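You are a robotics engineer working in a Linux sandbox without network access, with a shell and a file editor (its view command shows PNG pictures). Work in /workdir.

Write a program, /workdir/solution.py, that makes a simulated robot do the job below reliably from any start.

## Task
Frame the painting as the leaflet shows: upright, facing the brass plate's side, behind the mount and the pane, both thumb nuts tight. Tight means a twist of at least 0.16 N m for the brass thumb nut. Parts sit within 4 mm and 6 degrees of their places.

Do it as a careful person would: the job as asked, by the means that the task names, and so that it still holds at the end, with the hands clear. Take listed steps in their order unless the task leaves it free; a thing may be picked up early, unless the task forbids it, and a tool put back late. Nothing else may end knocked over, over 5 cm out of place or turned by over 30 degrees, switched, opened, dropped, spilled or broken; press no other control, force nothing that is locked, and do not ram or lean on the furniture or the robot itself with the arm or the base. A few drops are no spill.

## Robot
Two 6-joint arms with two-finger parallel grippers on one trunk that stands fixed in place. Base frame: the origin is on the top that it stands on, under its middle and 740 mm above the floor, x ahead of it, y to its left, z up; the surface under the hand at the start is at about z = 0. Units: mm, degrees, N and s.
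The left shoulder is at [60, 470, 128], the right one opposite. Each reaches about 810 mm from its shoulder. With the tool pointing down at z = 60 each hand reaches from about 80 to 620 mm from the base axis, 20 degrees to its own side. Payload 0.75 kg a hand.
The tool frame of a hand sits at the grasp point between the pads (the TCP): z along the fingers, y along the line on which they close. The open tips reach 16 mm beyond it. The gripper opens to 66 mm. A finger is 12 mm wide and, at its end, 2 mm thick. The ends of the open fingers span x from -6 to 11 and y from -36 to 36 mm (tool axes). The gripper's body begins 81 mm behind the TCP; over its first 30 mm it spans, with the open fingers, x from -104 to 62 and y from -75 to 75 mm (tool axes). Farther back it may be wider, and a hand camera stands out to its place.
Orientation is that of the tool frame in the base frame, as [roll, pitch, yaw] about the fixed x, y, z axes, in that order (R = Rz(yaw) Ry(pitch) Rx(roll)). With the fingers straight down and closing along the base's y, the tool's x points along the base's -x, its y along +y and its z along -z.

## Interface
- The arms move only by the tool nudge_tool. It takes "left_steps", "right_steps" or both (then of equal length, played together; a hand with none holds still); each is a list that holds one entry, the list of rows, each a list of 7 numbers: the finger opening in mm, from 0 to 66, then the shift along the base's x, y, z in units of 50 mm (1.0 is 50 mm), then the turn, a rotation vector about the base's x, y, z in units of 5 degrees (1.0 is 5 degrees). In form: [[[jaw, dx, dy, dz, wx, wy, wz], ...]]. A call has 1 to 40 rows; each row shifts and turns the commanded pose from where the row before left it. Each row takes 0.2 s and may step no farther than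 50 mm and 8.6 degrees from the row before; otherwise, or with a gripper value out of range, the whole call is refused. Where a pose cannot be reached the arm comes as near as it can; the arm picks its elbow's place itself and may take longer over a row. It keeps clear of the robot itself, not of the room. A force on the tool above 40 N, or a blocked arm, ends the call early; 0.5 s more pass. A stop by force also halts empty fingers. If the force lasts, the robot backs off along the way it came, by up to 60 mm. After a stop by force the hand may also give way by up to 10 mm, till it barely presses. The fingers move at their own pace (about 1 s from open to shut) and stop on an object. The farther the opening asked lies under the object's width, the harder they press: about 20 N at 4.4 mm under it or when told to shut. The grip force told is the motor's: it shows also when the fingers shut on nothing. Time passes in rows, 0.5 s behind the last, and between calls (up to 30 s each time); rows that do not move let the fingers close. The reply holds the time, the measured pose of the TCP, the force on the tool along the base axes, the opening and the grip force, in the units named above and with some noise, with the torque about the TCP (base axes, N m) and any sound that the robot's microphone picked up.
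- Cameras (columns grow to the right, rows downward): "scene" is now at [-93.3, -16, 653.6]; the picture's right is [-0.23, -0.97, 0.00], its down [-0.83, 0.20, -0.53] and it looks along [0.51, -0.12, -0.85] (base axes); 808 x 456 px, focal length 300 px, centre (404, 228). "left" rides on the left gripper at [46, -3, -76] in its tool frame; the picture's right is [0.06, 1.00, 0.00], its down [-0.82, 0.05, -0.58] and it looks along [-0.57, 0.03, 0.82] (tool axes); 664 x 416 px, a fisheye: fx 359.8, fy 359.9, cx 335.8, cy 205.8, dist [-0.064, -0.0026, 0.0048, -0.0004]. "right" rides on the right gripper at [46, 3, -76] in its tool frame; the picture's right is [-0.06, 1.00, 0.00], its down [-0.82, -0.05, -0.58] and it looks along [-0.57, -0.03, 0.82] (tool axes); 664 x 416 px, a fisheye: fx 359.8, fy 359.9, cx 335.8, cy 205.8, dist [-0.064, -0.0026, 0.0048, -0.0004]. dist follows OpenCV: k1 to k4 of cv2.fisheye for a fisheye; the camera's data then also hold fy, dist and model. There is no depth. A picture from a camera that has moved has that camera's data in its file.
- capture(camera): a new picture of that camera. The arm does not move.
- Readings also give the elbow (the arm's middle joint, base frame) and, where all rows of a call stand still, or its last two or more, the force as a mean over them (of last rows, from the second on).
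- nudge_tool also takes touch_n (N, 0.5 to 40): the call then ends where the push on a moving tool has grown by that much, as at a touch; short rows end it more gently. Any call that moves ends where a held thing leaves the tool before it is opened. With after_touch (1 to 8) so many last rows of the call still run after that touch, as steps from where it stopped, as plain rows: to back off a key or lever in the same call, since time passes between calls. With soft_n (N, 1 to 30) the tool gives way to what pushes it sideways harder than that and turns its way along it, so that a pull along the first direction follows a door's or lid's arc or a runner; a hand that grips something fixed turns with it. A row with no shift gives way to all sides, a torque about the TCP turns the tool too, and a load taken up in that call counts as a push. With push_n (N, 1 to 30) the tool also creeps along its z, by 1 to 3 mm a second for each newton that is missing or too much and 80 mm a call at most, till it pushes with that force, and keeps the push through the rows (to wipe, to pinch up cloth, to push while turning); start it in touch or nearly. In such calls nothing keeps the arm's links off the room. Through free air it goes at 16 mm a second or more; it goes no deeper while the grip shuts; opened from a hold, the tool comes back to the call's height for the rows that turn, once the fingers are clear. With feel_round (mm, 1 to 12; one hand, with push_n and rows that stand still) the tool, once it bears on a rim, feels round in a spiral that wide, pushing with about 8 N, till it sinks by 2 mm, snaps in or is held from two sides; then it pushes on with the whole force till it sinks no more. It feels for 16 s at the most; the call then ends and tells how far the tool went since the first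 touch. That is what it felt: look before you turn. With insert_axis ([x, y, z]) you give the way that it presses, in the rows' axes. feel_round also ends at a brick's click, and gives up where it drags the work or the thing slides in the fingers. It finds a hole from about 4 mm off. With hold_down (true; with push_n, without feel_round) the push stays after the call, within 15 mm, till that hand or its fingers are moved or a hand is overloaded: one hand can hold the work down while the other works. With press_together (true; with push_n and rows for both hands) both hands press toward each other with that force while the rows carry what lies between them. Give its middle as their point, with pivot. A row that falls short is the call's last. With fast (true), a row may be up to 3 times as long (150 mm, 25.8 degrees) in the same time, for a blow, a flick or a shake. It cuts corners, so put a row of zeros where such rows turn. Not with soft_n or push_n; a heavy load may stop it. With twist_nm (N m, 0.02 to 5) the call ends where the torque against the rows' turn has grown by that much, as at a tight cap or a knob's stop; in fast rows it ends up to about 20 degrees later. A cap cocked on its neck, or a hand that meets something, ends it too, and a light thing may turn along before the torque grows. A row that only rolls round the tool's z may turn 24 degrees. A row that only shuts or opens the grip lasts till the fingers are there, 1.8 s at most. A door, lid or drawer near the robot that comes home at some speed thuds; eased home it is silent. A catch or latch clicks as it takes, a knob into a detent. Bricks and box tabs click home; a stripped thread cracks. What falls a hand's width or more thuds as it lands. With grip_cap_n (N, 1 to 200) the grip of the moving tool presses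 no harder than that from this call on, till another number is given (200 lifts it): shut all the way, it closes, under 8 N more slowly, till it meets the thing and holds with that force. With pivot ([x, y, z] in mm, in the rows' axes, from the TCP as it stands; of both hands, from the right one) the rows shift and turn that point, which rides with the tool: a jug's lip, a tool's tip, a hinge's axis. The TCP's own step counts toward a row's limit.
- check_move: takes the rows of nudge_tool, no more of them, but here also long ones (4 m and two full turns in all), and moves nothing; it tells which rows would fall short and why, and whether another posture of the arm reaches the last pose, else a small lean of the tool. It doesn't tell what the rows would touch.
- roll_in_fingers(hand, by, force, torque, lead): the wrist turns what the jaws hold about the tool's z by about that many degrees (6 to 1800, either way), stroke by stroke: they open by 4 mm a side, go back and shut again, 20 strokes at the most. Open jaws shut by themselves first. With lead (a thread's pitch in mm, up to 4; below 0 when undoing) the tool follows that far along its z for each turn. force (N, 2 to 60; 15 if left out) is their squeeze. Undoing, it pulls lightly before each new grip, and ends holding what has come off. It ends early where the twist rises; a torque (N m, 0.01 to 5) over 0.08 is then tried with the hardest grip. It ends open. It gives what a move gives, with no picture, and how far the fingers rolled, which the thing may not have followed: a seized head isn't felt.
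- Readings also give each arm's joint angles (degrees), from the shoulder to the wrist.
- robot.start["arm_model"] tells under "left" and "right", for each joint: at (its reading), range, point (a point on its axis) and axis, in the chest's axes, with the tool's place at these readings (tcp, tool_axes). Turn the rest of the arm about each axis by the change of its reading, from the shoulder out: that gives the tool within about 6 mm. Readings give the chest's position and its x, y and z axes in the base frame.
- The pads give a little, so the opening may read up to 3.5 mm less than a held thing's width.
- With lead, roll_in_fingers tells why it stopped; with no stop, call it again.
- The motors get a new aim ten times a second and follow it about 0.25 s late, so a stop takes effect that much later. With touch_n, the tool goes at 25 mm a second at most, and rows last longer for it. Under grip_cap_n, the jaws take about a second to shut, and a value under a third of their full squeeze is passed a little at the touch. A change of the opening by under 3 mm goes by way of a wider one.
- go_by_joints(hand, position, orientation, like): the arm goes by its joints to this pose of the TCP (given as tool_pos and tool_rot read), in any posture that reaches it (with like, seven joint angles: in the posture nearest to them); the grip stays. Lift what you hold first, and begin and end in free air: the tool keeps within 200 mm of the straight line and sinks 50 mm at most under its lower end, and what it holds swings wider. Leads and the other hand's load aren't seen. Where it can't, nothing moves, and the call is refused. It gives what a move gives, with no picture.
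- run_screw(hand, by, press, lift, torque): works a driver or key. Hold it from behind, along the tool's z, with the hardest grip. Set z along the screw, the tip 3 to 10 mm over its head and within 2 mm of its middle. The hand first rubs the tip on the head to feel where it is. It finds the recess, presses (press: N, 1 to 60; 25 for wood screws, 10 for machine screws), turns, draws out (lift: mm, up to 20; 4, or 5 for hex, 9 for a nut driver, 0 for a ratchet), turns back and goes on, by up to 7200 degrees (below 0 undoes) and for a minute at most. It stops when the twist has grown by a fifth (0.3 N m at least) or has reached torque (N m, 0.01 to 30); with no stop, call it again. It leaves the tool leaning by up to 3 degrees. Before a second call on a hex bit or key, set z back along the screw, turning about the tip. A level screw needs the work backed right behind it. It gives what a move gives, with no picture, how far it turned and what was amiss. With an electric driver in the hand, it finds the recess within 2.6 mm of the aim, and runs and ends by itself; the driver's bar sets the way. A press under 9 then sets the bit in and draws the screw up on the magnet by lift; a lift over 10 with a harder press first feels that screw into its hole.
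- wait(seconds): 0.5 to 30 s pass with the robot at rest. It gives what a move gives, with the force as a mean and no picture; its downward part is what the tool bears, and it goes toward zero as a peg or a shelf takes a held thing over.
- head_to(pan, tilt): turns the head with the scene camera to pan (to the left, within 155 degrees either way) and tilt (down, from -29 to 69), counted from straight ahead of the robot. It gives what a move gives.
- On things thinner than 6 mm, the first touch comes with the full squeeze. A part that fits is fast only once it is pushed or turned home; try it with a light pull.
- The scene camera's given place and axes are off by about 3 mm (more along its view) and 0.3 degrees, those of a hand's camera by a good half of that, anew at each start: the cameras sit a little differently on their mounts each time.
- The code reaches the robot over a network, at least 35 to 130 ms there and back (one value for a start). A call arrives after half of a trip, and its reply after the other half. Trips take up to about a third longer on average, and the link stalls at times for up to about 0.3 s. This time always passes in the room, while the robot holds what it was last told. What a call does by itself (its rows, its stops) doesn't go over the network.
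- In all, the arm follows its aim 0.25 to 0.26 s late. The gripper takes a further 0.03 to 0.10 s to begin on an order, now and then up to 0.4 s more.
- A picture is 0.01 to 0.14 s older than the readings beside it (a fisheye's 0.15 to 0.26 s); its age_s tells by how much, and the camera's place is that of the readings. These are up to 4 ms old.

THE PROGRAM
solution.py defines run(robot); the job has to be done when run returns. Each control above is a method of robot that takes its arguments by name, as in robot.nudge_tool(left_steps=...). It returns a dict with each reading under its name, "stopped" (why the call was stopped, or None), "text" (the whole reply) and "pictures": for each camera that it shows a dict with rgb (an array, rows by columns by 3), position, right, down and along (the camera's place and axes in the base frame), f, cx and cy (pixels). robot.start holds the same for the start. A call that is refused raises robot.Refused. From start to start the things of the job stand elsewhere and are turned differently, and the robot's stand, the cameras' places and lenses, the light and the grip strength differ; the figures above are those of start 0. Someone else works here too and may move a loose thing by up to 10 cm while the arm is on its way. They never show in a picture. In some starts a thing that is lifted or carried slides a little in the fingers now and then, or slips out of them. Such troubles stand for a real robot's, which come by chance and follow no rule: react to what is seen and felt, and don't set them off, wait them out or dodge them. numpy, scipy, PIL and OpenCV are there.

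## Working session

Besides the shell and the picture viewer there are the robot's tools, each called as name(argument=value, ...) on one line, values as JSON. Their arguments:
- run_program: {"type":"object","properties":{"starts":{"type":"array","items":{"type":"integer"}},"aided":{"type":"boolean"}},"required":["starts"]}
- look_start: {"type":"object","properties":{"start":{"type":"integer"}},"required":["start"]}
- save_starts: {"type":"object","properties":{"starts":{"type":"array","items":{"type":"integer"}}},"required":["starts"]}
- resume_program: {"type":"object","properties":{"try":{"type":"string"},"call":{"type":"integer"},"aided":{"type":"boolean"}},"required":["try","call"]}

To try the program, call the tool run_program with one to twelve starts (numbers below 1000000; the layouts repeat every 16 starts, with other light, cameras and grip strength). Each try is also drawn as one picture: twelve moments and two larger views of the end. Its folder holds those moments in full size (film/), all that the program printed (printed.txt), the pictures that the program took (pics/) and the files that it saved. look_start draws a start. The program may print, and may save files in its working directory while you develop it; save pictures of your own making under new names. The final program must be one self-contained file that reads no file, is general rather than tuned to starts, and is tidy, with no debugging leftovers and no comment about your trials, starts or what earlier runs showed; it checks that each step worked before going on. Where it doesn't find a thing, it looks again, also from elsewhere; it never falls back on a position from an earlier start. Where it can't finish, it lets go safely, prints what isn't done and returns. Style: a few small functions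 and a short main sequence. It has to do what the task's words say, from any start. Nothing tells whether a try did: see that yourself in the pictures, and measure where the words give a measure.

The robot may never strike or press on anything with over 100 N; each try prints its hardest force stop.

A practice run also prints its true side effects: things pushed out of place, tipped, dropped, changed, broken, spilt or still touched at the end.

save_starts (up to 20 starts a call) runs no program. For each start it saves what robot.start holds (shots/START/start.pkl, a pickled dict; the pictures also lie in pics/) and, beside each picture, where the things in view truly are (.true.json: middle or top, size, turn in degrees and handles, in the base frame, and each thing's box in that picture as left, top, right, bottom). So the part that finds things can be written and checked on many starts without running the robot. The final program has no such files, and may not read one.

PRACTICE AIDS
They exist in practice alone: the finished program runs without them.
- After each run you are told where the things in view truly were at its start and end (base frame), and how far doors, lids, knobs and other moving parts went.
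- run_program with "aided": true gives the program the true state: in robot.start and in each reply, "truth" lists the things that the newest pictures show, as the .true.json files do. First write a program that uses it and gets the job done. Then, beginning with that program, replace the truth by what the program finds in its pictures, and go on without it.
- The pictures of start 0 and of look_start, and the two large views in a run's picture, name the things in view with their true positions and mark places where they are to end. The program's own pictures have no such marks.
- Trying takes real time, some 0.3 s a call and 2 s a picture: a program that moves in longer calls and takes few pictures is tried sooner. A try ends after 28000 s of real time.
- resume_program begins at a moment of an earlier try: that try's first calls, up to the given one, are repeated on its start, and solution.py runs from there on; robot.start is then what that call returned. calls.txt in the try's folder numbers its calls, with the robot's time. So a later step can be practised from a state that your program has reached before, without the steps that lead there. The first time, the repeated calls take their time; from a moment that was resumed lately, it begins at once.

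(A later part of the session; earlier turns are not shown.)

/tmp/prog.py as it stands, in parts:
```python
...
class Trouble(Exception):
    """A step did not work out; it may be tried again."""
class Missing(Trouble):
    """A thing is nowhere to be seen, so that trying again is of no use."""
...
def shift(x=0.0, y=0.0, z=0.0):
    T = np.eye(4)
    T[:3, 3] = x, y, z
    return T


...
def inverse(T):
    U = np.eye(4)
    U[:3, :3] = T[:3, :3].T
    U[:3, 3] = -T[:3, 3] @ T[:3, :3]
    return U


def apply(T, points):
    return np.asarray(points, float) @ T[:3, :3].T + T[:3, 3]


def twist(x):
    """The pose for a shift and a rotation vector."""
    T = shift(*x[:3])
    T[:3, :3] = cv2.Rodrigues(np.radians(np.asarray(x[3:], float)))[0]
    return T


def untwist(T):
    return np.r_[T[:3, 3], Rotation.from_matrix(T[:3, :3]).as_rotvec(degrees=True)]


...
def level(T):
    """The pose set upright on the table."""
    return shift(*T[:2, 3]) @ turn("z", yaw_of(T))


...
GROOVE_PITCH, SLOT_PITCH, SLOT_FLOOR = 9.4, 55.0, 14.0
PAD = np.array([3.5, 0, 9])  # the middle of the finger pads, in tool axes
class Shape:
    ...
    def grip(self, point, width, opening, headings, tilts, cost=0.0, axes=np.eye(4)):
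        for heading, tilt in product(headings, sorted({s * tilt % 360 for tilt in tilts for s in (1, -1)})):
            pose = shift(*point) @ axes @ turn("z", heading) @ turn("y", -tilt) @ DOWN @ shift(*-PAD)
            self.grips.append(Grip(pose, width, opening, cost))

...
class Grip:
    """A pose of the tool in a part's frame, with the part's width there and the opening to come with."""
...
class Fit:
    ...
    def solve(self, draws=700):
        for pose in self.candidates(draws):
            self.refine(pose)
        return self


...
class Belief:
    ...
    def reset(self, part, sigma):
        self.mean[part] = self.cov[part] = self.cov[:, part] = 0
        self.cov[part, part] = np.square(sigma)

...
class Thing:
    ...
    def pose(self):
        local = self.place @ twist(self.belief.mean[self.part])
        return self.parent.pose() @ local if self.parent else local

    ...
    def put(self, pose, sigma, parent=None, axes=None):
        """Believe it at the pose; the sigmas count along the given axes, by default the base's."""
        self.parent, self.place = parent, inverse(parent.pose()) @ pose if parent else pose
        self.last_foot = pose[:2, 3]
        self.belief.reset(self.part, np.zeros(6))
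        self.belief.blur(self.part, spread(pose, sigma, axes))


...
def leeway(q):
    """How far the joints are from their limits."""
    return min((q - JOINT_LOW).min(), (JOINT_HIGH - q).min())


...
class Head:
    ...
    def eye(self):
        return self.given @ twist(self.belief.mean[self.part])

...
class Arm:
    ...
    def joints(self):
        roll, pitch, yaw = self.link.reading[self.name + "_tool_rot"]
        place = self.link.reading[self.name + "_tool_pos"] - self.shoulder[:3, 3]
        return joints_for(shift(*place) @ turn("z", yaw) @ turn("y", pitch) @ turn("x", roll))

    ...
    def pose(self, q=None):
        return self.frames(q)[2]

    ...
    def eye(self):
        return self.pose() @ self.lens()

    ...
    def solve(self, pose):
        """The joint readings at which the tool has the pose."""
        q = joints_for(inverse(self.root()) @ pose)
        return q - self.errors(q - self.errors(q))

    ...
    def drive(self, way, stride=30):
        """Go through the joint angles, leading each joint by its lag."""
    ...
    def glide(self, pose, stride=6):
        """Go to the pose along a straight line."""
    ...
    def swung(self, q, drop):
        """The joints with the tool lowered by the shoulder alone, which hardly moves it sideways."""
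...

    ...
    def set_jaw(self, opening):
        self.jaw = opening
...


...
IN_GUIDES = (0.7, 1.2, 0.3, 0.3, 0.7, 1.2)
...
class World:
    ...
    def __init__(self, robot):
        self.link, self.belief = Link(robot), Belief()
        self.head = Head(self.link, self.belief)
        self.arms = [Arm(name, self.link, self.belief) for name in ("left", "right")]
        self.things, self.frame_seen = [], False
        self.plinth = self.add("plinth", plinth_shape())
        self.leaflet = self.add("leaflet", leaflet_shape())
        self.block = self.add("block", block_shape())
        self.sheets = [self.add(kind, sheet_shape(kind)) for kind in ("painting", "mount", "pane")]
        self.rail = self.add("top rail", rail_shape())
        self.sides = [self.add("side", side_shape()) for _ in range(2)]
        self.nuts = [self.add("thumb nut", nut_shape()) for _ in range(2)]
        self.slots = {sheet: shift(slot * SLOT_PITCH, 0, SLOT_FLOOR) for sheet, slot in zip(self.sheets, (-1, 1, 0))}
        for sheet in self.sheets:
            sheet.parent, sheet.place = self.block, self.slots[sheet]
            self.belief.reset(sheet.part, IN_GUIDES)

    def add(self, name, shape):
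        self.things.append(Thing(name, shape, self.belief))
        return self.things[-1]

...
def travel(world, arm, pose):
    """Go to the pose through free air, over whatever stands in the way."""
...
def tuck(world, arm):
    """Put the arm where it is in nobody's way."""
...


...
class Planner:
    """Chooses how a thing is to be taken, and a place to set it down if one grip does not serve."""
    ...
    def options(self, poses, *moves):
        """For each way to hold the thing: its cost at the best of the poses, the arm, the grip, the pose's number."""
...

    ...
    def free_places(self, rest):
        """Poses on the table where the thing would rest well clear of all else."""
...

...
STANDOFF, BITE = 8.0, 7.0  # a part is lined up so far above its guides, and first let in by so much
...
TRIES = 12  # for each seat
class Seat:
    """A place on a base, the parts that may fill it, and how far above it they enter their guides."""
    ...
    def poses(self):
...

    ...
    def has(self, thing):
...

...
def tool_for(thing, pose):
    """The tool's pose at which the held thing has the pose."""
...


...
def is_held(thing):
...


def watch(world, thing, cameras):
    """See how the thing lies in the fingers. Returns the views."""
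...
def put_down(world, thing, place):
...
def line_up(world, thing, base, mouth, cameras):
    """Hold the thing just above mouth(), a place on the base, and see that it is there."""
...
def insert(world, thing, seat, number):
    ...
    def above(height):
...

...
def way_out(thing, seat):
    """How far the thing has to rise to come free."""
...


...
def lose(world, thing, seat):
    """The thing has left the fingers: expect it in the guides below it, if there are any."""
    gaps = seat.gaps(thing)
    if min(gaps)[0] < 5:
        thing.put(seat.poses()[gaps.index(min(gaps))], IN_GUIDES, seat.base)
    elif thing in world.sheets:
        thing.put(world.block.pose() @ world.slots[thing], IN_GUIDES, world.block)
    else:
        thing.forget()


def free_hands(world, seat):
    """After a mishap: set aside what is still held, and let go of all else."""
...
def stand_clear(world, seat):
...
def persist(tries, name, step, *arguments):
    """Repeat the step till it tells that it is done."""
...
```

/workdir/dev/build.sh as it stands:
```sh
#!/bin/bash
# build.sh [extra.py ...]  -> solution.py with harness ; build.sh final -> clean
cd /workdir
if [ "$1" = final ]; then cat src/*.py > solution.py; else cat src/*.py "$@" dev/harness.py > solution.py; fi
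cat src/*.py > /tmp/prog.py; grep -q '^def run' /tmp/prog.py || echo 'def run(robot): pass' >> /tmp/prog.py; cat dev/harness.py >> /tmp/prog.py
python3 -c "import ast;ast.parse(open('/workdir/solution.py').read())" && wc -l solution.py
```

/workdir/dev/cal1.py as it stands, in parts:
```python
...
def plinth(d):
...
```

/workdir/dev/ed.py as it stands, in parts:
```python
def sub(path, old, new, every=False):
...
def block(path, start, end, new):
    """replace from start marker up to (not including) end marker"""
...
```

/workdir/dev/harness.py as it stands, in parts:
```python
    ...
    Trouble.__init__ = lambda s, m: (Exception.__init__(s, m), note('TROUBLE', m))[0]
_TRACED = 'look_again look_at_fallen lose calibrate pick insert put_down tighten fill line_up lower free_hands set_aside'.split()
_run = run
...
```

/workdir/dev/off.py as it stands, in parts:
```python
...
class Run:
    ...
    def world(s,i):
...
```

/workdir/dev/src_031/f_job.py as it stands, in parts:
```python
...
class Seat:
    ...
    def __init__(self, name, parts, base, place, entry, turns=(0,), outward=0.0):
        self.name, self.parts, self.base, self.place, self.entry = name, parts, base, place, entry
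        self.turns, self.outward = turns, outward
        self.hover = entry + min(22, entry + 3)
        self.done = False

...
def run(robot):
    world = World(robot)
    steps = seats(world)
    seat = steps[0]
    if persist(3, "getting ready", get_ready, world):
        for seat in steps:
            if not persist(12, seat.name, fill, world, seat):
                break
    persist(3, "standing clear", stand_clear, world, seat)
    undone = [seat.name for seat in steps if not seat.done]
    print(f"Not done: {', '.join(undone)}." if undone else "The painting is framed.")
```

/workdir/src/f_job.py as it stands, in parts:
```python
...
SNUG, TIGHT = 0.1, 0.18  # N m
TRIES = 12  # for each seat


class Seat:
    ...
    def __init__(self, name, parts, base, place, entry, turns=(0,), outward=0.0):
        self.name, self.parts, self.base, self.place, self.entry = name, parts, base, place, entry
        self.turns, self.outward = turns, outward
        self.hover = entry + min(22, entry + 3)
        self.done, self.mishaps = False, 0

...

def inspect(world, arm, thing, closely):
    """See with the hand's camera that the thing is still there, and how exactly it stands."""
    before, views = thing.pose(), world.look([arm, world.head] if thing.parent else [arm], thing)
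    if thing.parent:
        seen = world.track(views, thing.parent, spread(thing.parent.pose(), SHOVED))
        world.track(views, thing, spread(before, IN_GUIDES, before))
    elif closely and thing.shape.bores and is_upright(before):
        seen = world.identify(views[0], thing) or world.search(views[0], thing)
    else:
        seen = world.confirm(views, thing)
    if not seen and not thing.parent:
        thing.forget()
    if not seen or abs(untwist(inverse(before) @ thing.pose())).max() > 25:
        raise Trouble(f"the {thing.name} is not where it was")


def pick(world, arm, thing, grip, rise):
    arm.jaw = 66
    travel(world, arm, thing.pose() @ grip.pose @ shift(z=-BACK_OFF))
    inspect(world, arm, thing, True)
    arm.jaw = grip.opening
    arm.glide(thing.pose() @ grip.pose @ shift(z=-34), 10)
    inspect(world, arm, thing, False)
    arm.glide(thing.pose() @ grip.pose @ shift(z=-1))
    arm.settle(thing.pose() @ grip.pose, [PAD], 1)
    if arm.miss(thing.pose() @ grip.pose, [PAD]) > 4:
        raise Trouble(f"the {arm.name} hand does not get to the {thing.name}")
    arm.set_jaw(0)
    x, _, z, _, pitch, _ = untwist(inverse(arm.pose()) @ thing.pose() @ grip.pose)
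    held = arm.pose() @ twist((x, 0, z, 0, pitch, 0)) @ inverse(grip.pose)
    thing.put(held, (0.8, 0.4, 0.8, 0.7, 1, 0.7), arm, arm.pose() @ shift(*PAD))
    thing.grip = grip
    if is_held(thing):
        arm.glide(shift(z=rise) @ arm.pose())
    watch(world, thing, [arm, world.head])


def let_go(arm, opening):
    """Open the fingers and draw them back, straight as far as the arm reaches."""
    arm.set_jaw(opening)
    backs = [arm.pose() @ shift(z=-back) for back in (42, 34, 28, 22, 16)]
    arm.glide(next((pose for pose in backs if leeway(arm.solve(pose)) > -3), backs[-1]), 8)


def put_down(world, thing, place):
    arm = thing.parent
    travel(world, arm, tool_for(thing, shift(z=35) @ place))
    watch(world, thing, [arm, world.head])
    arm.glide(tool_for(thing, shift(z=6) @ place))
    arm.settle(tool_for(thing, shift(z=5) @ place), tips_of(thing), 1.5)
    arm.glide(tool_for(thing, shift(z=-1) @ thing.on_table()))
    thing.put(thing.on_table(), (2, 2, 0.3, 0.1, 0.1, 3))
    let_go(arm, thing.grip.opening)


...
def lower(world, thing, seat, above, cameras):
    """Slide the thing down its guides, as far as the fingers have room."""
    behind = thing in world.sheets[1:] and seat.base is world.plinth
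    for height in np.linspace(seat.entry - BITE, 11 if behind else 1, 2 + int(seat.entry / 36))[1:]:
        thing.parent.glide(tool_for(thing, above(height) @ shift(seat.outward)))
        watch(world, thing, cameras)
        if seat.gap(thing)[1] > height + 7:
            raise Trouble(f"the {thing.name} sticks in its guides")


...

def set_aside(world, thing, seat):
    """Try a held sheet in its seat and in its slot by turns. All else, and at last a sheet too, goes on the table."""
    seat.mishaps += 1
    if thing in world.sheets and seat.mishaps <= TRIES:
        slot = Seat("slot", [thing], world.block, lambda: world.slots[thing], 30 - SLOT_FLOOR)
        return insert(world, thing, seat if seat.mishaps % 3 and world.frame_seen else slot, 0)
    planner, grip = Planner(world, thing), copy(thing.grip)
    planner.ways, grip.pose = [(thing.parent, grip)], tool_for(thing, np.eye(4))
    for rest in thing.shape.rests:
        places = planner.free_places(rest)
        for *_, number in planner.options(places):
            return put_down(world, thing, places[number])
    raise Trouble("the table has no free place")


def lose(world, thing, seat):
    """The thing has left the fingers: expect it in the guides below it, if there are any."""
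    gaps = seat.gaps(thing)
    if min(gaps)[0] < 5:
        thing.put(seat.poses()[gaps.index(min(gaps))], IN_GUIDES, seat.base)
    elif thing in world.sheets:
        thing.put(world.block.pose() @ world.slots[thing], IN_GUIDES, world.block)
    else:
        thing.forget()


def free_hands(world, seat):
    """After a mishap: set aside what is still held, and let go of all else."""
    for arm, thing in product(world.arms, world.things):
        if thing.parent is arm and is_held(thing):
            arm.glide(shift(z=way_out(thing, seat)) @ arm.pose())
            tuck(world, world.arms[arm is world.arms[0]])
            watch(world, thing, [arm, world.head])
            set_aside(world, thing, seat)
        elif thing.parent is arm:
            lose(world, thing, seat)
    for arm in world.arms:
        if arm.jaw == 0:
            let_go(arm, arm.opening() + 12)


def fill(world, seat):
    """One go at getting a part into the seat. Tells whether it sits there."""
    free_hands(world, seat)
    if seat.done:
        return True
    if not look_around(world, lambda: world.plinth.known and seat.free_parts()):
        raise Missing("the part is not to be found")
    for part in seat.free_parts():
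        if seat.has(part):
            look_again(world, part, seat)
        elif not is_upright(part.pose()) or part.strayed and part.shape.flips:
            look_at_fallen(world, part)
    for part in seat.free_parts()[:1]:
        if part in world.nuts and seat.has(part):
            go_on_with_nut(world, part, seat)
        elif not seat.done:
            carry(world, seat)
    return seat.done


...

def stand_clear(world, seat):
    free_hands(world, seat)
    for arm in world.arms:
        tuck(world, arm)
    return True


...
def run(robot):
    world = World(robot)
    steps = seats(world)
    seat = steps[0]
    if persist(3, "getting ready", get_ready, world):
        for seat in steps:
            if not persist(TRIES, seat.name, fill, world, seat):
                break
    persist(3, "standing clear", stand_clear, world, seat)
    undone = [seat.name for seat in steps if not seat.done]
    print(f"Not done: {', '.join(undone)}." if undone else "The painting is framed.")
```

run_program(starts=[307,250,251,252,244,239], aided=true)

```text
start 307: the program ran to its end; ended at 896 s after 511 calls; force stops 0; side effects: none; picture: runs/032_start307/film.png
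truly, at the start (base frame, mm): grooved frame side middle [203.0, -187.0, 52.0], turned 155.0 degrees; grooved frame side middle [126.0, -151.0, 52.0], turned 17.0 degrees; wheat field painting middle [167.0, 294.0, 65.0], turned -121.0 degrees; cream window mount middle [261.0, 237.0, 65.0], turned -121.0 degrees; clear pane middle [214.0, 265.0, 65.0], turned -121.0 degrees; frame top rail middle [346.0, -315.0, 11.0], turned 105.0 degrees; brass thumb nut middle [201.0, -321.0, 11.0], turned -80.0 degrees; brass thumb nut middle [191.0, -397.0, 11.0], turned 104.0 degrees; slate plinth middle [280.0, 0.0, 83.0], turned -90.0 degrees; slotted block middle [214.0, 265.0, 15.0], turned -121.0 degrees; leaflet middle [525.0, -235.0, 133.0], turned -89.0 degrees
truly, at the end (base frame, mm): grooved frame side middle [280.0, -81.0, 88.0], turned -89.0 degrees; grooved frame side middle [280.0, 84.0, 88.0], turned 89.0 degrees; wheat field painting middle [289.0, 1.0, 87.0], turned -90.0 degrees; cream window mount middle [280.0, 2.0, 87.0], turned -90.0 degrees; clear pane middle [270.0, 2.0, 87.0], turned -90.0 degrees; frame top rail middle [346.0, -315.0, 11.0], turned 105.0 degrees; brass thumb nut middle [201.0, -321.0, 11.0], turned -80.0 degrees; brass thumb nut middle [191.0, -397.0, 11.0], turned 104.0 degrees; slotted block middle [212.0, 267.0, 15.0], turned -121.0 degrees; leaflet middle [525.0, -235.0, 133.0], turned -89.0 degrees
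painting: the painting sticks in its guides
painting: the painting sticks in its guides
mount: the mount sticks in its guides
mount: the mount sticks in its guides
pane: the pane sticks in its guides
pane: the pane sticks in its guides
The painting is framed.
calls 511 cpu 136 troubles 6

start 250: the program ran to its end; ended at 526 s after 395 calls; force stops 0; side effects: bf painting is still touched; picture: runs/032_start250/film.png
truly, at the start (base frame, mm): grooved frame side middle [377.0, -119.0, 52.0], turned 112.0 degrees; grooved frame side middle [171.0, -140.0, 52.0], turned -90.0 degrees; wheat field painting middle [251.0, 420.0, 65.0], turned -125.0 degrees; cream window mount middle [341.0, 357.0, 65.0], turned -125.0 degrees; clear pane middle [296.0, 388.0, 65.0], turned -125.0 degrees; frame top rail middle [461.0, 37.0, 11.0], turned 85.0 degrees; brass thumb nut middle [371.0, -299.0, 11.0], turned -121.0 degrees; brass thumb nut middle [401.0, -222.0, 11.0], turned -29.0 degrees; slotted block middle [296.0, 388.0, 15.0], turned -125.0 degrees; slate plinth middle [330.0, 100.0, 83.0], turned -90.0 degrees; leaflet middle [611.0, -242.0, 133.0], turned -89.0 degrees
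truly, at the end (base frame, mm): grooved frame side middle [330.0, 183.0, 88.0], turned 90.0 degrees; grooved frame side middle [330.0, 18.0, 88.0], turned -92.0 degrees; wheat field painting middle [264.0, 412.0, 117.0], turned -125.0 degrees; cream window mount middle [337.0, 354.0, 65.0], turned -126.0 degrees; clear pane middle [294.0, 388.0, 65.0], turned -125.0 degrees; frame top rail middle [461.0, 37.0, 11.0], turned 85.0 degrees; brass thumb nut middle [371.0, -299.0, 11.0], turned -121.0 degrees; brass thumb nut middle [401.0, -222.0, 11.0], turned -29.0 degrees; slotted block middle [294.0, 388.0, 15.0], turned -126.0 degrees; slate plinth middle [330.0, 100.0, 83.0], turned -90.0 degrees
painting: the painting sticks in its guides
painting: the painting is not seen in the fingers
painting: the left arm does not reach
painting: the left arm does not reach
painting: the painting is not seen in the fingers
painting: the painting is not seen in the fingers
painting: the painting is not seen in the fingers
painting: the painting is not seen in the fingers
painting: the painting is not seen in the fingers
painting: the painting is not seen in the fingers
painting: the painting is not seen in the fingers
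painting: the left arm does not reach
standing clear: the left arm does not reach
standing clear: the painting is not seen in the fingers
standing clear: the left arm does not reach
Not done: painting, mount, pane.
calls 395 cpu 100 troubles 15

start 251: the program ran to its end; ended at 1467 s after 856 calls; force stops 0; side effects: none; picture: runs/032_start251/film.png
truly, at the start (base frame, mm): grooved frame side middle [340.0, -267.0, 52.0], turned 174.0 degrees; grooved frame side middle [295.0, -266.0, 52.0], turned 6.0 degrees; wheat field painting middle [312.0, 203.0, 65.0], turned -65.0 degrees; cream window mount middle [411.0, 251.0, 65.0], turned -65.0 degrees; clear pane middle [361.0, 227.0, 65.0], turned -65.0 degrees; frame top rail middle [109.0, -150.0, 11.0], turned -50.0 degrees; brass thumb nut middle [339.0, -359.0, 11.0], turned -83.0 degrees; brass thumb nut middle [201.0, -388.0, 11.0], turned 103.0 degrees; slate plinth middle [330.0, -50.0, 83.0], turned -90.0 degrees; slotted block middle [361.0, 227.0, 15.0], turned -65.0 degrees; leaflet middle [572.0, -319.0, 133.0], turned -81.0 degrees
truly, at the end (base frame, mm): grooved frame side middle [330.0, -133.0, 88.0], turned -92.0 degrees; grooved frame side middle [330.0, 33.0, 88.0], turned 92.0 degrees; wheat field painting middle [340.0, -50.0, 87.0], turned -90.0 degrees; cream window mount middle [330.0, -49.0, 87.0], turned -90.0 degrees; clear pane middle [321.0, -50.0, 87.0], turned -90.0 degrees; frame top rail middle [109.0, -150.0, 11.0], turned -50.0 degrees; brass thumb nut middle [339.0, -359.0, 11.0], turned -83.0 degrees; brass thumb nut middle [201.0, -388.0, 11.0], turned 103.0 degrees; slotted block middle [361.0, 227.0, 15.0], turned -65.0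 degrees; leaflet middle [572.0, -319.0, 133.0], turned -81.0 degrees
painting: the painting sticks in its guides
painting: the painting sticks in its guides
painting: the painting does not enter
painting: the painting sticks in its guides
painting: the painting sticks in its guides
painting: the painting sticks in its guides
painting: the painting sticks in its guides
mount: the mount sticks in its guides
mount: the mount sticks in its guides
pane: the pane sticks in its guides
pane: the pane sticks in its guides
The painting is framed.
calls 856 cpu 217 troubles 11

start 252: the program ran to its end; ended at 949 s after 523 calls; force stops 0; side effects: none; picture: runs/032_start252/film.png
truly, at the start (base frame, mm): grooved frame side middle [109.0, -153.0, 52.0], turned -22.0 degrees; grooved frame side middle [247.0, -226.0, 52.0], turned -16.0 degrees; wheat field painting middle [166.0, 230.0, 65.0], turned -53.0 degrees; cream window mount middle [254.0, 296.0, 65.0], turned -53.0 degrees; clear pane middle [210.0, 263.0, 65.0], turned -53.0 degrees; frame top rail middle [356.0, -351.0, 11.0], turned 57.0 degrees; brass thumb nut middle [157.0, -235.0, 11.0], turned -72.0 degrees; brass thumb nut middle [235.0, -374.0, 11.0], turned -9.0 degrees; slotted block middle [210.0, 263.0, 15.0], turned -53.0 degrees; slate plinth middle [280.0, 0.0, 83.0], turned -90.0 degrees; leaflet middle [559.0, -348.0, 133.0], turned -91.0 degrees
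truly, at the end (base frame, mm): grooved frame side middle [280.0, 84.0, 88.0], turned 89.0 degrees; grooved frame side middle [280.0, -81.0, 88.0], turned -89.0 degrees; wheat field painting middle [289.0, 2.0, 87.0], turned -90.0 degrees; cream window mount middle [280.0, 2.0, 87.0], turned -90.0 degrees; clear pane middle [270.0, 2.0, 87.0], turned -90.0 degrees; frame top rail middle [356.0, -351.0, 11.0], turned 57.0 degrees; brass thumb nut middle [157.0, -235.0, 11.0], turned -72.0 degrees; brass thumb nut middle [235.0, -374.0, 11.0], turned -9.0 degrees; slotted block middle [210.0, 263.0, 15.0], turned -53.0 degrees; leaflet middle [559.0, -348.0, 133.0], turned -91.0 degrees
painting: the painting sticks in its guides
painting: the painting sticks in its guides
mount: the mount sticks in its guides
mount: the mount sticks in its guides
pane: the pane sticks in its guides
pane: the pane sticks in its guides
The painting is framed.
calls 523 cpu 143 troubles 6

start 244: the program ran to its end; ended at 991 s after 542 calls; force stops 0; side effects: none; picture: runs/032_start244/film.png
truly, at the start (base frame, mm): grooved frame side middle [334.0, -135.0, 52.0], turned 27.0 degrees; grooved frame side middle [294.0, -72.0, 52.0], turned 1.0 degrees; wheat field painting middle [412.0, 351.0, 65.0], turned -97.0 degrees; cream window mount middle [521.0, 337.0, 65.0], turned -97.0 degrees; clear pane middle [466.0, 344.0, 65.0], turned -97.0 degrees; frame top rail middle [388.0, -320.0, 11.0], turned -57.0 degrees; brass thumb nut middle [387.0, -130.0, 11.0], turned -38.0 degrees; brass thumb nut middle [212.0, -339.0, 11.0], turned 173.0 degrees; slate plinth middle [330.0, 100.0, 83.0], turned -90.0 degrees; slotted block middle [466.0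, 344.0, 15.0], turned -97.0 degrees; leaflet middle [589.0, -239.0, 133.0], turned -89.0 degrees
truly, at the end (base frame, mm): grooved frame side middle [330.0, 182.0, 88.0], turned 92.0 degrees; grooved frame side middle [330.0, 17.0, 88.0], turned -92.0 degrees; wheat field painting middle [339.0, 101.0, 87.0], turned -90.0 degrees; cream window mount middle [330.0, 100.0, 87.0], turned -90.0 degrees; clear pane middle [321.0, 100.0, 87.0], turned -90.0 degrees; frame top rail middle [388.0, -320.0, 11.0], turned -57.0 degrees; brass thumb nut middle [387.0, -130.0, 11.0], turned -38.0 degrees; brass thumb nut middle [212.0, -339.0, 11.0], turned 173.0 degrees; slotted block middle [466.0, 345.0, 15.0], turned -97.0 degrees
right side: the side is not where it was
painting: the painting sticks in its guides
painting: the painting sticks in its guides
mount: the mount sticks in its guides
mount: the mount sticks in its guides
pane: the pane sticks in its guides
pane: the pane is not seen in the fingers
pane: the left arm does not reach
pane: the left arm does not reach
pane: the pane is not seen in the fingers
pane: the pane is not seen in the fingers
pane: the pane is not seen in the fingers
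pane: the pane sticks in its guides
The painting is framed.
calls 542 cpu 149 troubles 13

start 239: the program ran to its end; ended at 911 s after 545 calls; force stops 0; side effects: none; picture: runs/032_start239/film.png
truly, at the start (base frame, mm): grooved frame side middle [233.0, -210.0, 52.0], turned 99.0 degrees; grooved frame side middle [155.0, -297.0, 52.0], turned 8.0 degrees; wheat field painting middle [98.0, 265.0, 65.0], turned -83.0 degrees; cream window mount middle [207.0, 278.0, 65.0], turned -83.0 degrees; clear pane middle [153.0, 271.0, 65.0], turned -83.0 degrees; frame top rail middle [339.0, -258.0, 11.0], turned -103.0 degrees; brass thumb nut middle [192.0, -373.0, 11.0], turned -59.0 degrees; brass thumb nut middle [293.0, -501.0, 11.0], turned -4.0 degrees; slate plinth middle [280.0, 0.0, 83.0], turned -90.0 degrees; slotted block middle [153.0, 271.0, 15.0], turned -83.0 degrees; leaflet middle [547.0, -361.0, 133.0], turned -93.0 degrees
truly, at the end (base frame, mm): grooved frame side middle [280.0, 83.0, 88.0], turned 88.0 degrees; grooved frame side middle [280.0, -82.0, 88.0], turned -90.0 degrees; wheat field painting middle [289.0, 2.0, 87.0], turned -90.0 degrees; cream window mount middle [280.0, 0.0, 87.0], turned -90.0 degrees; clear pane middle [270.0, 2.0, 87.0], turned -90.0 degrees; frame top rail middle [339.0, -258.0, 11.0], turned -103.0 degrees; brass thumb nut middle [192.0, -373.0, 11.0], turned -59.0 degrees; brass thumb nut middle [293.0, -501.0, 11.0], turned -4.0 degrees; slotted block middle [153.0, 271.0, 15.0], turned -83.0 degrees; leaflet middle [547.0, -361.0, 133.0], turned -93.0 degrees
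painting: the painting sticks in its guides
painting: the painting sticks in its guides
mount: the mount sticks in its guides
mount: the mount sticks in its guides
pane: the pane sticks in its guides
pane: the pane sticks in its guides
The painting is framed.
calls 545 cpu 142 troubles 6
```

```bash
cd /workdir && f=runs/032_start250/trace.txt; n=$(grep -n TROUBLE $f | head -1 | cut -d: -f1); sed -n "$((n-25)),$((n+260))p" $f | grep "painting\|TROUBLE\|block\|> " | grep -v "^[0-9]* <" | sed -E 's/painting3\[[^]]*\]//' | cut -c1-200 | head -64
```

```text
139 > line_up   plinth0[330.9 102.2 0.7 | 0.1 0.1 0.1]  (right left)
142    = True  mid [338.8  99.3 198.2] TRUE [339.0, 98.0, 197.0] -90 1 inhand [3.2 0.8 105.2 | -179.9 -0.4 -90.0] Q r.82 l.76 r.83 l.75
145    = True  mid [340.5  94.3 186.5] TRUE [341.0, 93.0, 186.0] -90 5 inhand [11.2 0.7 105.0 | 175.0 -0.3 -90.0] Q r.33 l.73 r.82 l.55
145 > lower   painting  (right)
147    = False  mid [343.5 108.9 159.4] TRUE [343.0, 90.0, 164.0] -91 25 inhand [11.2 0.8 105.1 | 175.0 -0.3 -90.0] Q r.30 r.37
149    = True  mid [342.8  91.1 164.3] TRUE [343.0, 90.0, 164.0] -91 26 inhand [49.6 1.7 91.9 | 149.7 -0.5 -89.0] Q h.40 r.25 h.73 r.72 r.34 h.73
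149 TROUBLE the painting sticks in its guides
149 > fill  painting
149 > free_hands  painting
153    = True  mid [337.8  85.6 201.2] TRUE [339.0, 85.0, 200.0] -90 26 inhand [50.4 1.9 91.3 | 149.3 -0.7 -89.3] Q h.76 l.55 h.82 l.50
153 > set_aside   painting
153 > insert   slot 0
156    = True  mid [248.7 423.2 100.9] TRUE [253.0, 423.0, 96.0] -124 2 inhand [49.5 2.5 92.7 | 150.4 -1.2 -89.4] Q h.72 l.62 h.74 l.69
156 > line_up   block2[295.8 391.2 -0.0 | 0.0 -0.0 -34.6]  ( left)
165    = True  mid [250.  420.2  88.2] TRUE [255.0, 420.0, 83.0] -124 4 inhand [50.4 3.2 92.0 | 150.1 -1.5 -89.2] Q h.64 l.67 h.66 l.72
165    = True block2[295.6 391.2 0.0 | 0.0 0.0 -34.6] mid [295.6 391.2  15. ] TRUE [296.0, 388.0, 15.0] -125 0 Q h.82 l.63 h.82 l.65 l.67 h.83
168    = True  mid [250.  420.   87.9] TRUE [257.0, 421.0, 83.0] -124 4 inhand [52.6 4.2 90.5 | 149.5 -2.0 -89.0] Q h.68 l.70 h.71 l.77
168    = True block2[295.6 391.2 0.0 | 0.0 0.0 -34.6] mid [295.6 391.2  15. ] TRUE [296.0, 388.0, 15.0] -125 0 Q h.83 l.75 h.83 l.76 l.77 h.84
171    = True  mid [250.6 420.9  87.8] TRUE [258.0, 422.0, 83.0] -125 5 inhand [53.0 4.7 90.1 | 149.5 -2.3 -88.8] Q h.71 l.74 h.73 l.74
171    = True block2[295.5 391.2 0.0 | 0.0 0.0 -34.6] mid [295.5 391.2  15. ] TRUE [296.0, 388.0, 15.0] -125 0 Q h.83 l.62 h.83 l.64 l.67 h.83
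176    = True  mid [256.7 426.   80.7] TRUE [261.0, 423.0, 81.0] -125 2 inhand [51.5 4.6 90.2 | 148.3 -2.2 -89.0] Q h.50 l.73 h.63 l.73
179    = True  mid [252.  422.1  86.3] TRUE [257.0, 420.0, 86.0] -125 4 inhand [52.1 4.9 90.0 | 148.2 -2.2 -88.6] Q h.71 l.71 h.72 l.71
179 > line_up   block2[295.5 391.2 0.0 | 0.0 0.0 -34.6]  ( left)
183    = True  mid [250.4 419.8  87.9] TRUE [256.0, 418.0, 87.0] -124 5 inhand [51.4 5.9 89.7 | 149.0 -2.7 -88.3] Q h.54 l.67 h.63 l.71
183    = True block2[295.4 391.2 0.0 | 0.1 0.0 -34.6] mid [295.4 391.2  15. ] TRUE [296.0, 388.0, 15.0] -125 0 Q h.83 l.65 h.83 l.66 l.69 h.83
188    = True  mid [252.9 424.4  80.8] TRUE [257.0, 420.0, 81.0] -125 1 inhand [51.2 7.2 89.3 | 147.4 -3.4 -88.2] Q h.49 l.66 h.75 l.67
191    = True  mid [245.1 418.5  92.2] TRUE [254.0, 418.0, 88.0] -124 5 inhand [55.9 8.4 81.7 | 145.3 -3.8 -87.6] Q h.57 l.70 h.64 l.77
191 > line_up   block2[295.4 391.2 0.0 | 0.1 0.0 -34.6]  ( left)
196    = True  mid [249.6 420.2  88. ] TRUE [259.0, 420.0, 85.0] -124 7 inhand [55.9 8.9 81.5 | 145.3 -4.1 -87.4] Q h.66 l.74 h.67 l.70
196    = True block2[295.3 391.2 0.0 | 0.1 0.0 -34.6] mid [295.3 391.2  15. ] TRUE [296.0, 388.0, 15.0] -125 0 Q h.82 l.71 h.83 l.72 l.73 h.82
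201    = True  mid [254.6 427.3  80.7] TRUE [260.0, 422.0, 81.0] -125 4 inhand [53.3 9.1 81.9 | 143.6 -4.0 -87.0] Q h.41 l.72 h.53 l.78
204    = True  mid [250.2 425.8  84.7] TRUE [256.0, 421.0, 85.0] -125 6 inhand [53.0 9.2 81.9 | 144.1 -3.9 -87.0] Q h.70 l.80 h.68 l.79
204 > line_up   block2[295.3 391.2 0.0 | 0.1 0.0 -34.6]  ( left)
207    = True  mid [249.5 419.8  86.5] TRUE [255.0, 415.0, 87.0] -124 7 inhand [52.6 9.4 82.2 | 144.2 -4.1 -86.9] Q h.66 l.81 h.66 l.79
207    = True block2[295.3 391.3 0.0 | 0.1 0.0 -34.6] mid [295.3 391.3  15. ] TRUE [296.0, 389.0, 15.0] -125 0 Q h.81 l.74 h.82 l.75 l.76 h.82
212    = True  mid [254.3 419.8  80.1] TRUE [258.0, 414.0, 81.0] -124 2 inhand [52.6 9.6 82.3 | 144.1 -4.3 -87.1] Q h.44 l.71 h.54 l.67
215    = True  mid [250.9 418.4  85.3] TRUE [256.0, 413.0, 86.0] -124 6 inhand [53.1 10.1 82.0 | 143.7 -4.5 -86.8] Q h.49 l.73 h.54 l.73
215 > line_up   block2[295.3 391.3 0.0 | 0.1 0.0 -34.6]  ( left)
221    = True  mid [248.9 418.7  86.5] TRUE [254.0, 413.0, 87.0] -125 8 inhand [53.2 10.3 81.7 | 143.5 -4.5 -86.6] Q h.62 l.72 h.65 l.73
221    = True block2[295.4 391.3 0.0 | 0.1 0.0 -34.6] mid [295.4 391.3  15. ] TRUE [296.0, 389.0, 15.0] -125 0 Q h.80 l.70 h.82 l.72 l.73 h.80
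226    = True  mid [252.5 423.4  80.8] TRUE [255.0, 414.0, 81.0] -125 4 inhand [50.3 11.3 82.6 | 142.2 -5.0 -86.4] Q h.43 l.70 h.54 l.73
229    = True  mid [250.6 419.9  88.2] TRUE [255.0, 411.0, 89.0] -124 7 inhand [50.9 11.6 82.1 | 142.3 -5.1 -86.2] Q h.64 l.72 h.68 l.77
229 > line_up   block2[295.4 391.3 0.0 | 0.1 0.0 -34.6]  ( left)
232    = True  mid [247.9 418.8  86.2] TRUE [252.0, 410.0, 87.0] -124 9 inhand [50.9 11.6 82.2 | 142.4 -5.0 -86.1] Q h.57 l.73 h.57 l.77
232    = True block2[295.4 391.3 0.0 | 0.1 0.0 -34.6] mid [295.4 391.3  15. ] TRUE [297.0, 389.0, 15.0] -125 0 Q h.76 l.75 h.78 l.77 l.78 h.77
237    = True  mid [250.  426.6  80.1] TRUE [253.0, 414.0, 81.0] -125 4 inhand [50.3 11.9 80.3 | 140.1 -5.0 -86.0] Q h.37 l.64 h.41 l.72
240    = True  mid [247.6 422.8  87.2] TRUE [250.0, 411.0, 88.0] -124 8 inhand [49.9 12.4 80.2 | 140.2 -5.2 -85.7] Q h.58 l.78 h.72 l.70
240 > line_up   block2[295.3 391.3 0.0 | 0.1 0.0 -34.6]  ( left)
245    = True  mid [248.8 418.7  87.4] TRUE [252.0, 406.0, 88.0] -124 9 inhand [49.8 12.7 80.3 | 140.3 -5.3 -85.6] Q h.53 l.82 h.51 l.79
245    = True block2[295.3 391.4 0.0 | 0.1 0.0 -34.6] mid [295.3 391.3  15. ] TRUE [296.0, 389.0, 15.0] -125 0 Q h.78 l.70 h.80 l.75 l.78 h.79
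250    = True  mid [246.8 421.1  79.7] TRUE [252.0, 411.0, 81.0] -125 4 inhand [52.3 13.4 73.5 | 138.0 -5.2 -85.2] Q h.37 l.57 h.43 l.74
253    = True  mid [244.8 419.   85.7] TRUE [250.0, 409.0, 87.0] -125 7 inhand [52.1 13.1 73.4 | 138.3 -5.0 -85.1] Q h.46 l.79 h.57 l.74
253 > line_up   block2[295.3 391.4 0.0 | 0.1 0.0 -34.6]  ( left)
257    = True  mid [249.1 419.1  85.4] TRUE [255.0, 409.0, 86.0] -124 9 inhand [52.2 13.4 73.2 | 138.3 -5.2 -85.0] Q h.62 l.84 h.61 l.79
257    = True block2[294.8 391.8 0.0 | 0.1 0.0 -34.8] mid [294.8 391.8  15. ] TRUE [296.0, 388.0, 15.0] -125 0 Q h.78 l.57 h.80 l.59 l.69 h.79
262    = False  mid [248.3 424.4  79.6] TRUE [254.0, 414.0, 81.0] -124 5 inhand [50.9 13.9 68.4 | 136.6 -4.9 -84.7] Q h.34 l.58 h.39 l.64
264    = False  mid [248.1 424.9  80.2] TRUE [254.0, 414.0, 81.0] -124 5 inhand [50.5 14.7 67.9 | 136.2 -5.4 -84.4] Q h.37 l.53 h.40 l.60
264 TROUBLE the painting is not seen in the fingers
264 > fill  painting
264 > free_hands  painting
267    = True  mid [248.9 424.2 113.9] TRUE [255.0, 414.0, 114.0] -125 5 inhand [51.0 14.3 67.8 | 136.0 -5.3 -84.7] Q h.45 l.52 h.42 l.51
267 > set_aside   painting
267 > insert   painting 0
267 TROUBLE the left arm does not reach
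```

```bash
cd /workdir && f=runs/032_start251/trace.txt; grep -B7 "TROUBLE the painting" $f | grep "painting\|TROUBLE\|> insert" | grep -v "^[0-9]* <" | sed -E 's/painting3\[[^]]*\]//' | cut -c1-180 | head -34; grep "> insert" $f | sed -E 's/\[[^]]*\]//' | tr '\n' ';'
```

```text
141    = True  mid [337.6 -51.4 191.9] TRUE [339.0, -54.0, 191.0] -90 0 inhand [45.8 0.1 91.7 | -152.2 -0.1 90.1] Q r.71 l.72 r.73 l.71
141 > lower   painting  (right)
143    = True  mid [338.1 -53.6 176.1] TRUE [340.0, -56.0, 175.0] -90 13 inhand [28.9 -0.0 98.2 | -163.6 -0.2 90.3] Q r.32 r.70
143 TROUBLE the painting sticks in its guides
209    = True  mid [337.6 -44.2 190.5] TRUE [338.0, -47.0, 191.0] -90 2 inhand [47.9 3.7 91.6 | -152.0 1.8 90.8] Q r.66 l.70 r.69 l.55
209 > lower   painting  (right)
211    = True  mid [337.7 -44.9 188.9] TRUE [337.0, -48.0, 191.0] -90 1 inhand [53.4 3.4 89.6 | -148.4 1.6 90.8] Q r.31 r.63
211 TROUBLE the painting sticks in its guides
326    = True  mid [338.3 -49.4 190.2] TRUE [338.0, -52.0, 192.0] -90 2 inhand [56.3 4.4 87.3 | -146.0 2.0 91.1] Q r.62 l.74 r.63 l.75
329    = True  mid [338.  -47.6 202.8] TRUE [338.0, -51.0, 204.0] -91 2 inhand [56.5 4.5 87.1 | -145.8 2.1 91.1] Q r.67 l.73 r.69 l.70
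329 TROUBLE the painting does not enter
400    = True  mid [338.7 -47.4 188.4] TRUE [338.0, -50.0, 191.0] -90 3 inhand [59.3 5.4 86.2 | -144.1 2.4 91.5] Q r.59 l.67 r.64 l.69
400 > lower   painting  (right)
402    = True  mid [337.7 -47.7 188.3] TRUE [337.0, -50.0, 191.0] -90 1 inhand [63.3 5.3 82.7 | -140.3 2.3 91.5] Q r.37 r.64
402 TROUBLE the painting sticks in its guides
422    = True  mid [310.4 207.7  77.7] TRUE [309.0, 203.0, 81.0] -64 3 inhand [63.9 6.1 83.1 | -140.5 2.5 91.9] Q r.42 l.70 r.49 l.50
422 > lower   slot  (right)
424    = True  mid [313.4 204.4  76.4] TRUE [312.0, 200.0, 81.0] -64 3 inhand [66.8 6.1 81.6 | -138.3 2.5 91.9] Q r.30 r.48
424 TROUBLE the painting sticks in its guides
442    = True  mid [337.  -47.8 187.6] TRUE [336.0, -51.0, 191.0] -90 3 inhand [67.4 6.8 80.5 | -138.0 2.8 92.1] Q r.63 l.64 r.63 l.57
442 > lower   painting  (right)
444    = True  mid [338.6 -48.3 186.1] TRUE [337.0, -52.0, 191.0] -90 4 inhand [73.6 6.7 75.6 | -133.7 2.5 92.3] Q r.32 r.60
444 TROUBLE the painting sticks in its guides
460    = True  mid [337.9 -47.8 188.1] TRUE [337.0, -51.0, 191.0] -90 3 inhand [72.1 5.5 75.2 | -133.5 2.2 91.6] Q r.66 l.49 r.66 l.48
460 > lower   painting  (right)
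462    = True  mid [339.2 -48.8 186.5] TRUE [338.0, -52.0, 191.0] -90 3 inhand [77.7 5.6 69.3 | -128.8 2.1 91.8] Q r.32 r.64
462 TROUBLE the painting sticks in its guides
40 > insert  side8 right side 0;76 > insert  side7 left side 0;130 > insert  painting3 painting 0;147 > insert  painting3 slot 0;197 > insert  painting3 painting 0;215 > insert  painting3 painting 0;333 > insert  painting3 painting 0;406 > insert  painting3 slot 0;429 > insert  painting3 painting 0;448 > insert  painting3 painting 0;466 > insert  painting3 slot 0;598 > insert  painting3 painting 0;641 > insert  mount4 mount 0;660 > insert  mount4 slot 0;698 > insert  mount4 mount 0;714 > insert  mount4 mount 0;752 > insert  pane5 pane 0;771 > insert  pane5 slot 0;804 > insert  pane5 pane 0;827 > insert  pane5 pane 0;
```

```bash
cd /workdir/dev && python3 - <<'E'
from ed import *
sub('f', "self.done, self.mishaps = False, 0", "self.done = False")
sub('f', "persist(TRIES, seat.name", "persist(12, seat.name")
sub('f', "TRIES = 12  # for each seat\n", "")
sub('f', '''    free_hands(world, seat)
    if seat.done:
        return True
''', '''    free_hands(world, seat, square_up)
''')
sub('f', '''        if part in world.nuts and seat.has(part):
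            go_on_with_nut''', '''        if part.parent in world.arms:
            insert(world, part, seat, 0)
        elif part in world.nuts and seat.has(part):
            go_on_with_nut''')
sub('f', '''def pick(world, arm, thing, grip, rise):
''', '''def clasp(arm, thing, grip, pose):
    """Believe the thing between the pads, as near to the pose as they allow."""
    x, _, z, _, pitch, _ = untwist(inverse(arm.pose()) @ pose @ grip.pose)
    held = arm.pose() @ twist((x, 0, z, 0, pitch, 0)) @ inverse(grip.pose)
    thing.put(held, (0.8, 0.4, 0.8, 0.7, 1, 0.7), arm, arm.pose() @ shift(*PAD))
    thing.grip = grip


def pick(world, arm, thing, grip, rise):
''')
sub('f', '''    x, _, z, _, pitch, _ = untwist(inverse(arm.pose()) @ thing.pose() @ grip.pose)
    held = arm.pose() @ twist((x, 0, z, 0, pitch, 0)) @ inverse(grip.pose)
    thing.put(held, (0.8, 0.4, 0.8, 0.7, 1, 0.7), arm, arm.pose() @ shift(*PAD))
    thing.grip = grip
    if is_held''', '''    clasp(arm, thing, grip, thing.pose())
    if is_held''')
block('f', 'def let_go(', 'def put_down', '''def draw_back(arm, poses):
    """Go straight to the first of the poses that the arm reaches."""
    arm.glide(next((pose for pose in poses if leeway(arm.solve(pose)) > -3), poses[-1]), 8)


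def let_go(arm, opening):
    arm.set_jaw(opening)
    draw_back(arm, [arm.pose() @ shift(z=-back) for back in (42, 34, 28, 22, 16)])


''')
sub('f', '''    travel(world, arm, tool_for(thing, shift(z=35) @ place))
    watch(world, thing, [arm, world.head])
''', '''    travel(world, arm, tool_for(thing, shift(z=35) @ place))
    glance(world, thing)
''')
sub('f', '''def inspect(world''', '''def glance(world, thing):
    with suppress(Trouble):  # unseen, it is taken to lie in the fingers as it did
        watch(world, thing, [thing.parent, world.head])


def inspect(world''')
sub('f', "np.linspace(seat.entry - BITE, 11 if behind else 1, 2 + int(seat.entry / 36))[1:]", "np.linspace(seat.entry - 2 * BITE, 11 if behind else 1, 2 + int(seat.entry / 36))")
block('f', 'def set_aside(', 'def lose(', '''def free_place(world, thing, hold):
    """A pose on the table to which the arm can bring the thing, if the tool has the pose `hold` in its frame."""
    planner = Planner(world, thing)
    planner.ways = [(thing.parent, Grip(hold, thing.grip.width, thing.grip.opening, 0))]
    for rest in thing.shape.rests:
        places = planner.free_places(rest)
        for *_, number in planner.options(places):
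            return places[number]
    raise Trouble("the table has no free place")


def set_aside(world, thing):
    glance(world, thing)
    put_down(world, thing, free_place(world, thing, tool_for(thing, np.eye(4))))


def put_back(world, sheet):
    insert(world, sheet, Seat("slot", [sheet], world.block, lambda: world.slots[sheet], 30 - SLOT_FLOOR), 0)


def square_up(world, sheet):
    """Press a held sheet's lower edge on the table, so that it turns in the fingers to where it was at first."""
    arm, pads = sheet.parent, apply(tool_for(sheet, np.eye(4)), PAD)
    hold = shift(*pads - apply(sheet.grip.pose, PAD)) @ sheet.grip.pose
    tool = free_place(world, sheet, hold) @ hold
    travel(world, arm, shift(z=40) @ tool)
    arm.glide(shift(z=-9) @ tool, 3)
    clasp(arm, sheet, sheet.grip, level(arm.pose() @ inverse(hold) @ shift(z=pads[2])))
    arm.glide(shift(z=35) @ tool)


''')
block('f', 'def free_hands(', '        elif thing.parent is arm:', '''def free_hands(world, seat, deal_with_sheet):
    """After a mishap: lift out what is still held and, unless it is a sheet, set it aside. Let go of all else."""
    for arm, thing in product(world.arms, world.things):
        if thing.parent is arm and is_held(thing):
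            draw_back(arm, [shift(z=max(way_out(thing, seat) - less, 0)) @ arm.pose() for less in (0, 7, 14, 21)])
            tuck(world, world.arms[arm is world.arms[0]])
            (deal_with_sheet if thing in world.sheets else set_aside)(world, thing)
''')
sub('f', '''        if arm.jaw == 0:
            let_go''', '''        if arm.jaw == 0 and all(sheet.parent is not arm for sheet in world.sheets):
            let_go''')
sub('f', '''def stand_clear(world, seat):
    free_hands(world, seat)
''', '''def stand_clear(world, seat, put_away):
    free_hands(world, seat, put_away)
''')
sub('f', '''    persist(3, "standing clear", stand_clear, world, seat)
''', '''    for put_away in (put_back, set_aside):
        persist(2, "standing clear", stand_clear, world, seat, put_away)
''')
sub('dev/harness.py', "free_hands set_aside'", "free_hands set_aside square_up put_back'")
E
cat > x_stick.py <<'E'

# DEV: the first two entries of each sheet land on a side and are taken for entered
_enter, _hit = enter, Counter()
def enter(world, thing, seat, above, cameras):
    if thing in world.sheets and seat.base is world.plinth:
        _hit[thing] += 1
        if _hit[thing] <= 2:
            arm = thing.parent; s = (-1) ** (world.sheets.index(thing) + _hit[thing])
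            line_up(world, thing, seat.base, lambda: shift(0, 4 * s) @ above(seat.entry), cameras)
            arm.drive([arm.swung(arm.joints(), STANDOFF + BITE)], 3)
            watch(world, thing, cameras)
            return
    _enter(world, thing, seat, above, cameras)
_seats = seats
def seats(world): return _seats(world)[:5]
E
cd .. && dev/build.sh dev/x_stick.py && awk 'length>120' src/*.py; grep -n "copy" src/*.py | head; cd dev && python3 t_dry.py 8 11 2>&1 | tail -4
```

```text
2036 solution.py
src/a_shapes.py:8:from copy import copy
src/a_shapes.py:180:            ends, faces = box.copy(), np.zeros((2, 3))
src/b_vision.py:89:        view = copy(self)
src/b_vision.py:312:        before = self.mean.copy()
src/d_world.py:75:            self.belief.mean, self.belief.cov = map(np.copy, before)
8 [162, 1762] [1, 1, 1, 1, 1, 1, 1] 18s
11 [162, 1777] [1, 1, 1, 1, 1, 1, 1] 14s
```

```bash
cd /workdir/dev && python3 - <<'E'
from ed import *
sub('d', '''        for sheet in self.sheets:
            sheet.parent, sheet.place = self.block, self.slots[sheet]
            self.belief.reset(sheet.part, IN_GUIDES)
''', '''        for sheet in self.sheets:
            self.expect_in_slot(sheet)

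    def expect_in_slot(self, sheet):
        sheet.parent, sheet.place = self.block, self.slots[sheet]
        self.belief.reset(sheet.part, IN_GUIDES)
''')
sub('f', "thing.put(world.block.pose() @ world.slots[thing], IN_GUIDES, world.block)", "world.expect_in_slot(thing)")
sub('f', '''def put_back(world, sheet):
''', '''def put_back(world, sheet):
    if not world.block.known:
        raise Missing("the block is not to be found")
''')
sub('dev/x_stick.py', "    _enter(world, thing, seat, above, cameras)\n", "        if world.plinth.pose()[0, 3] < 255: raise Missing('dev give up')\n    _enter(world, thing, seat, above, cameras)\n")
E
cd .. && dev/build.sh dev/x_stick.py
```

```text
2042 solution.py
```

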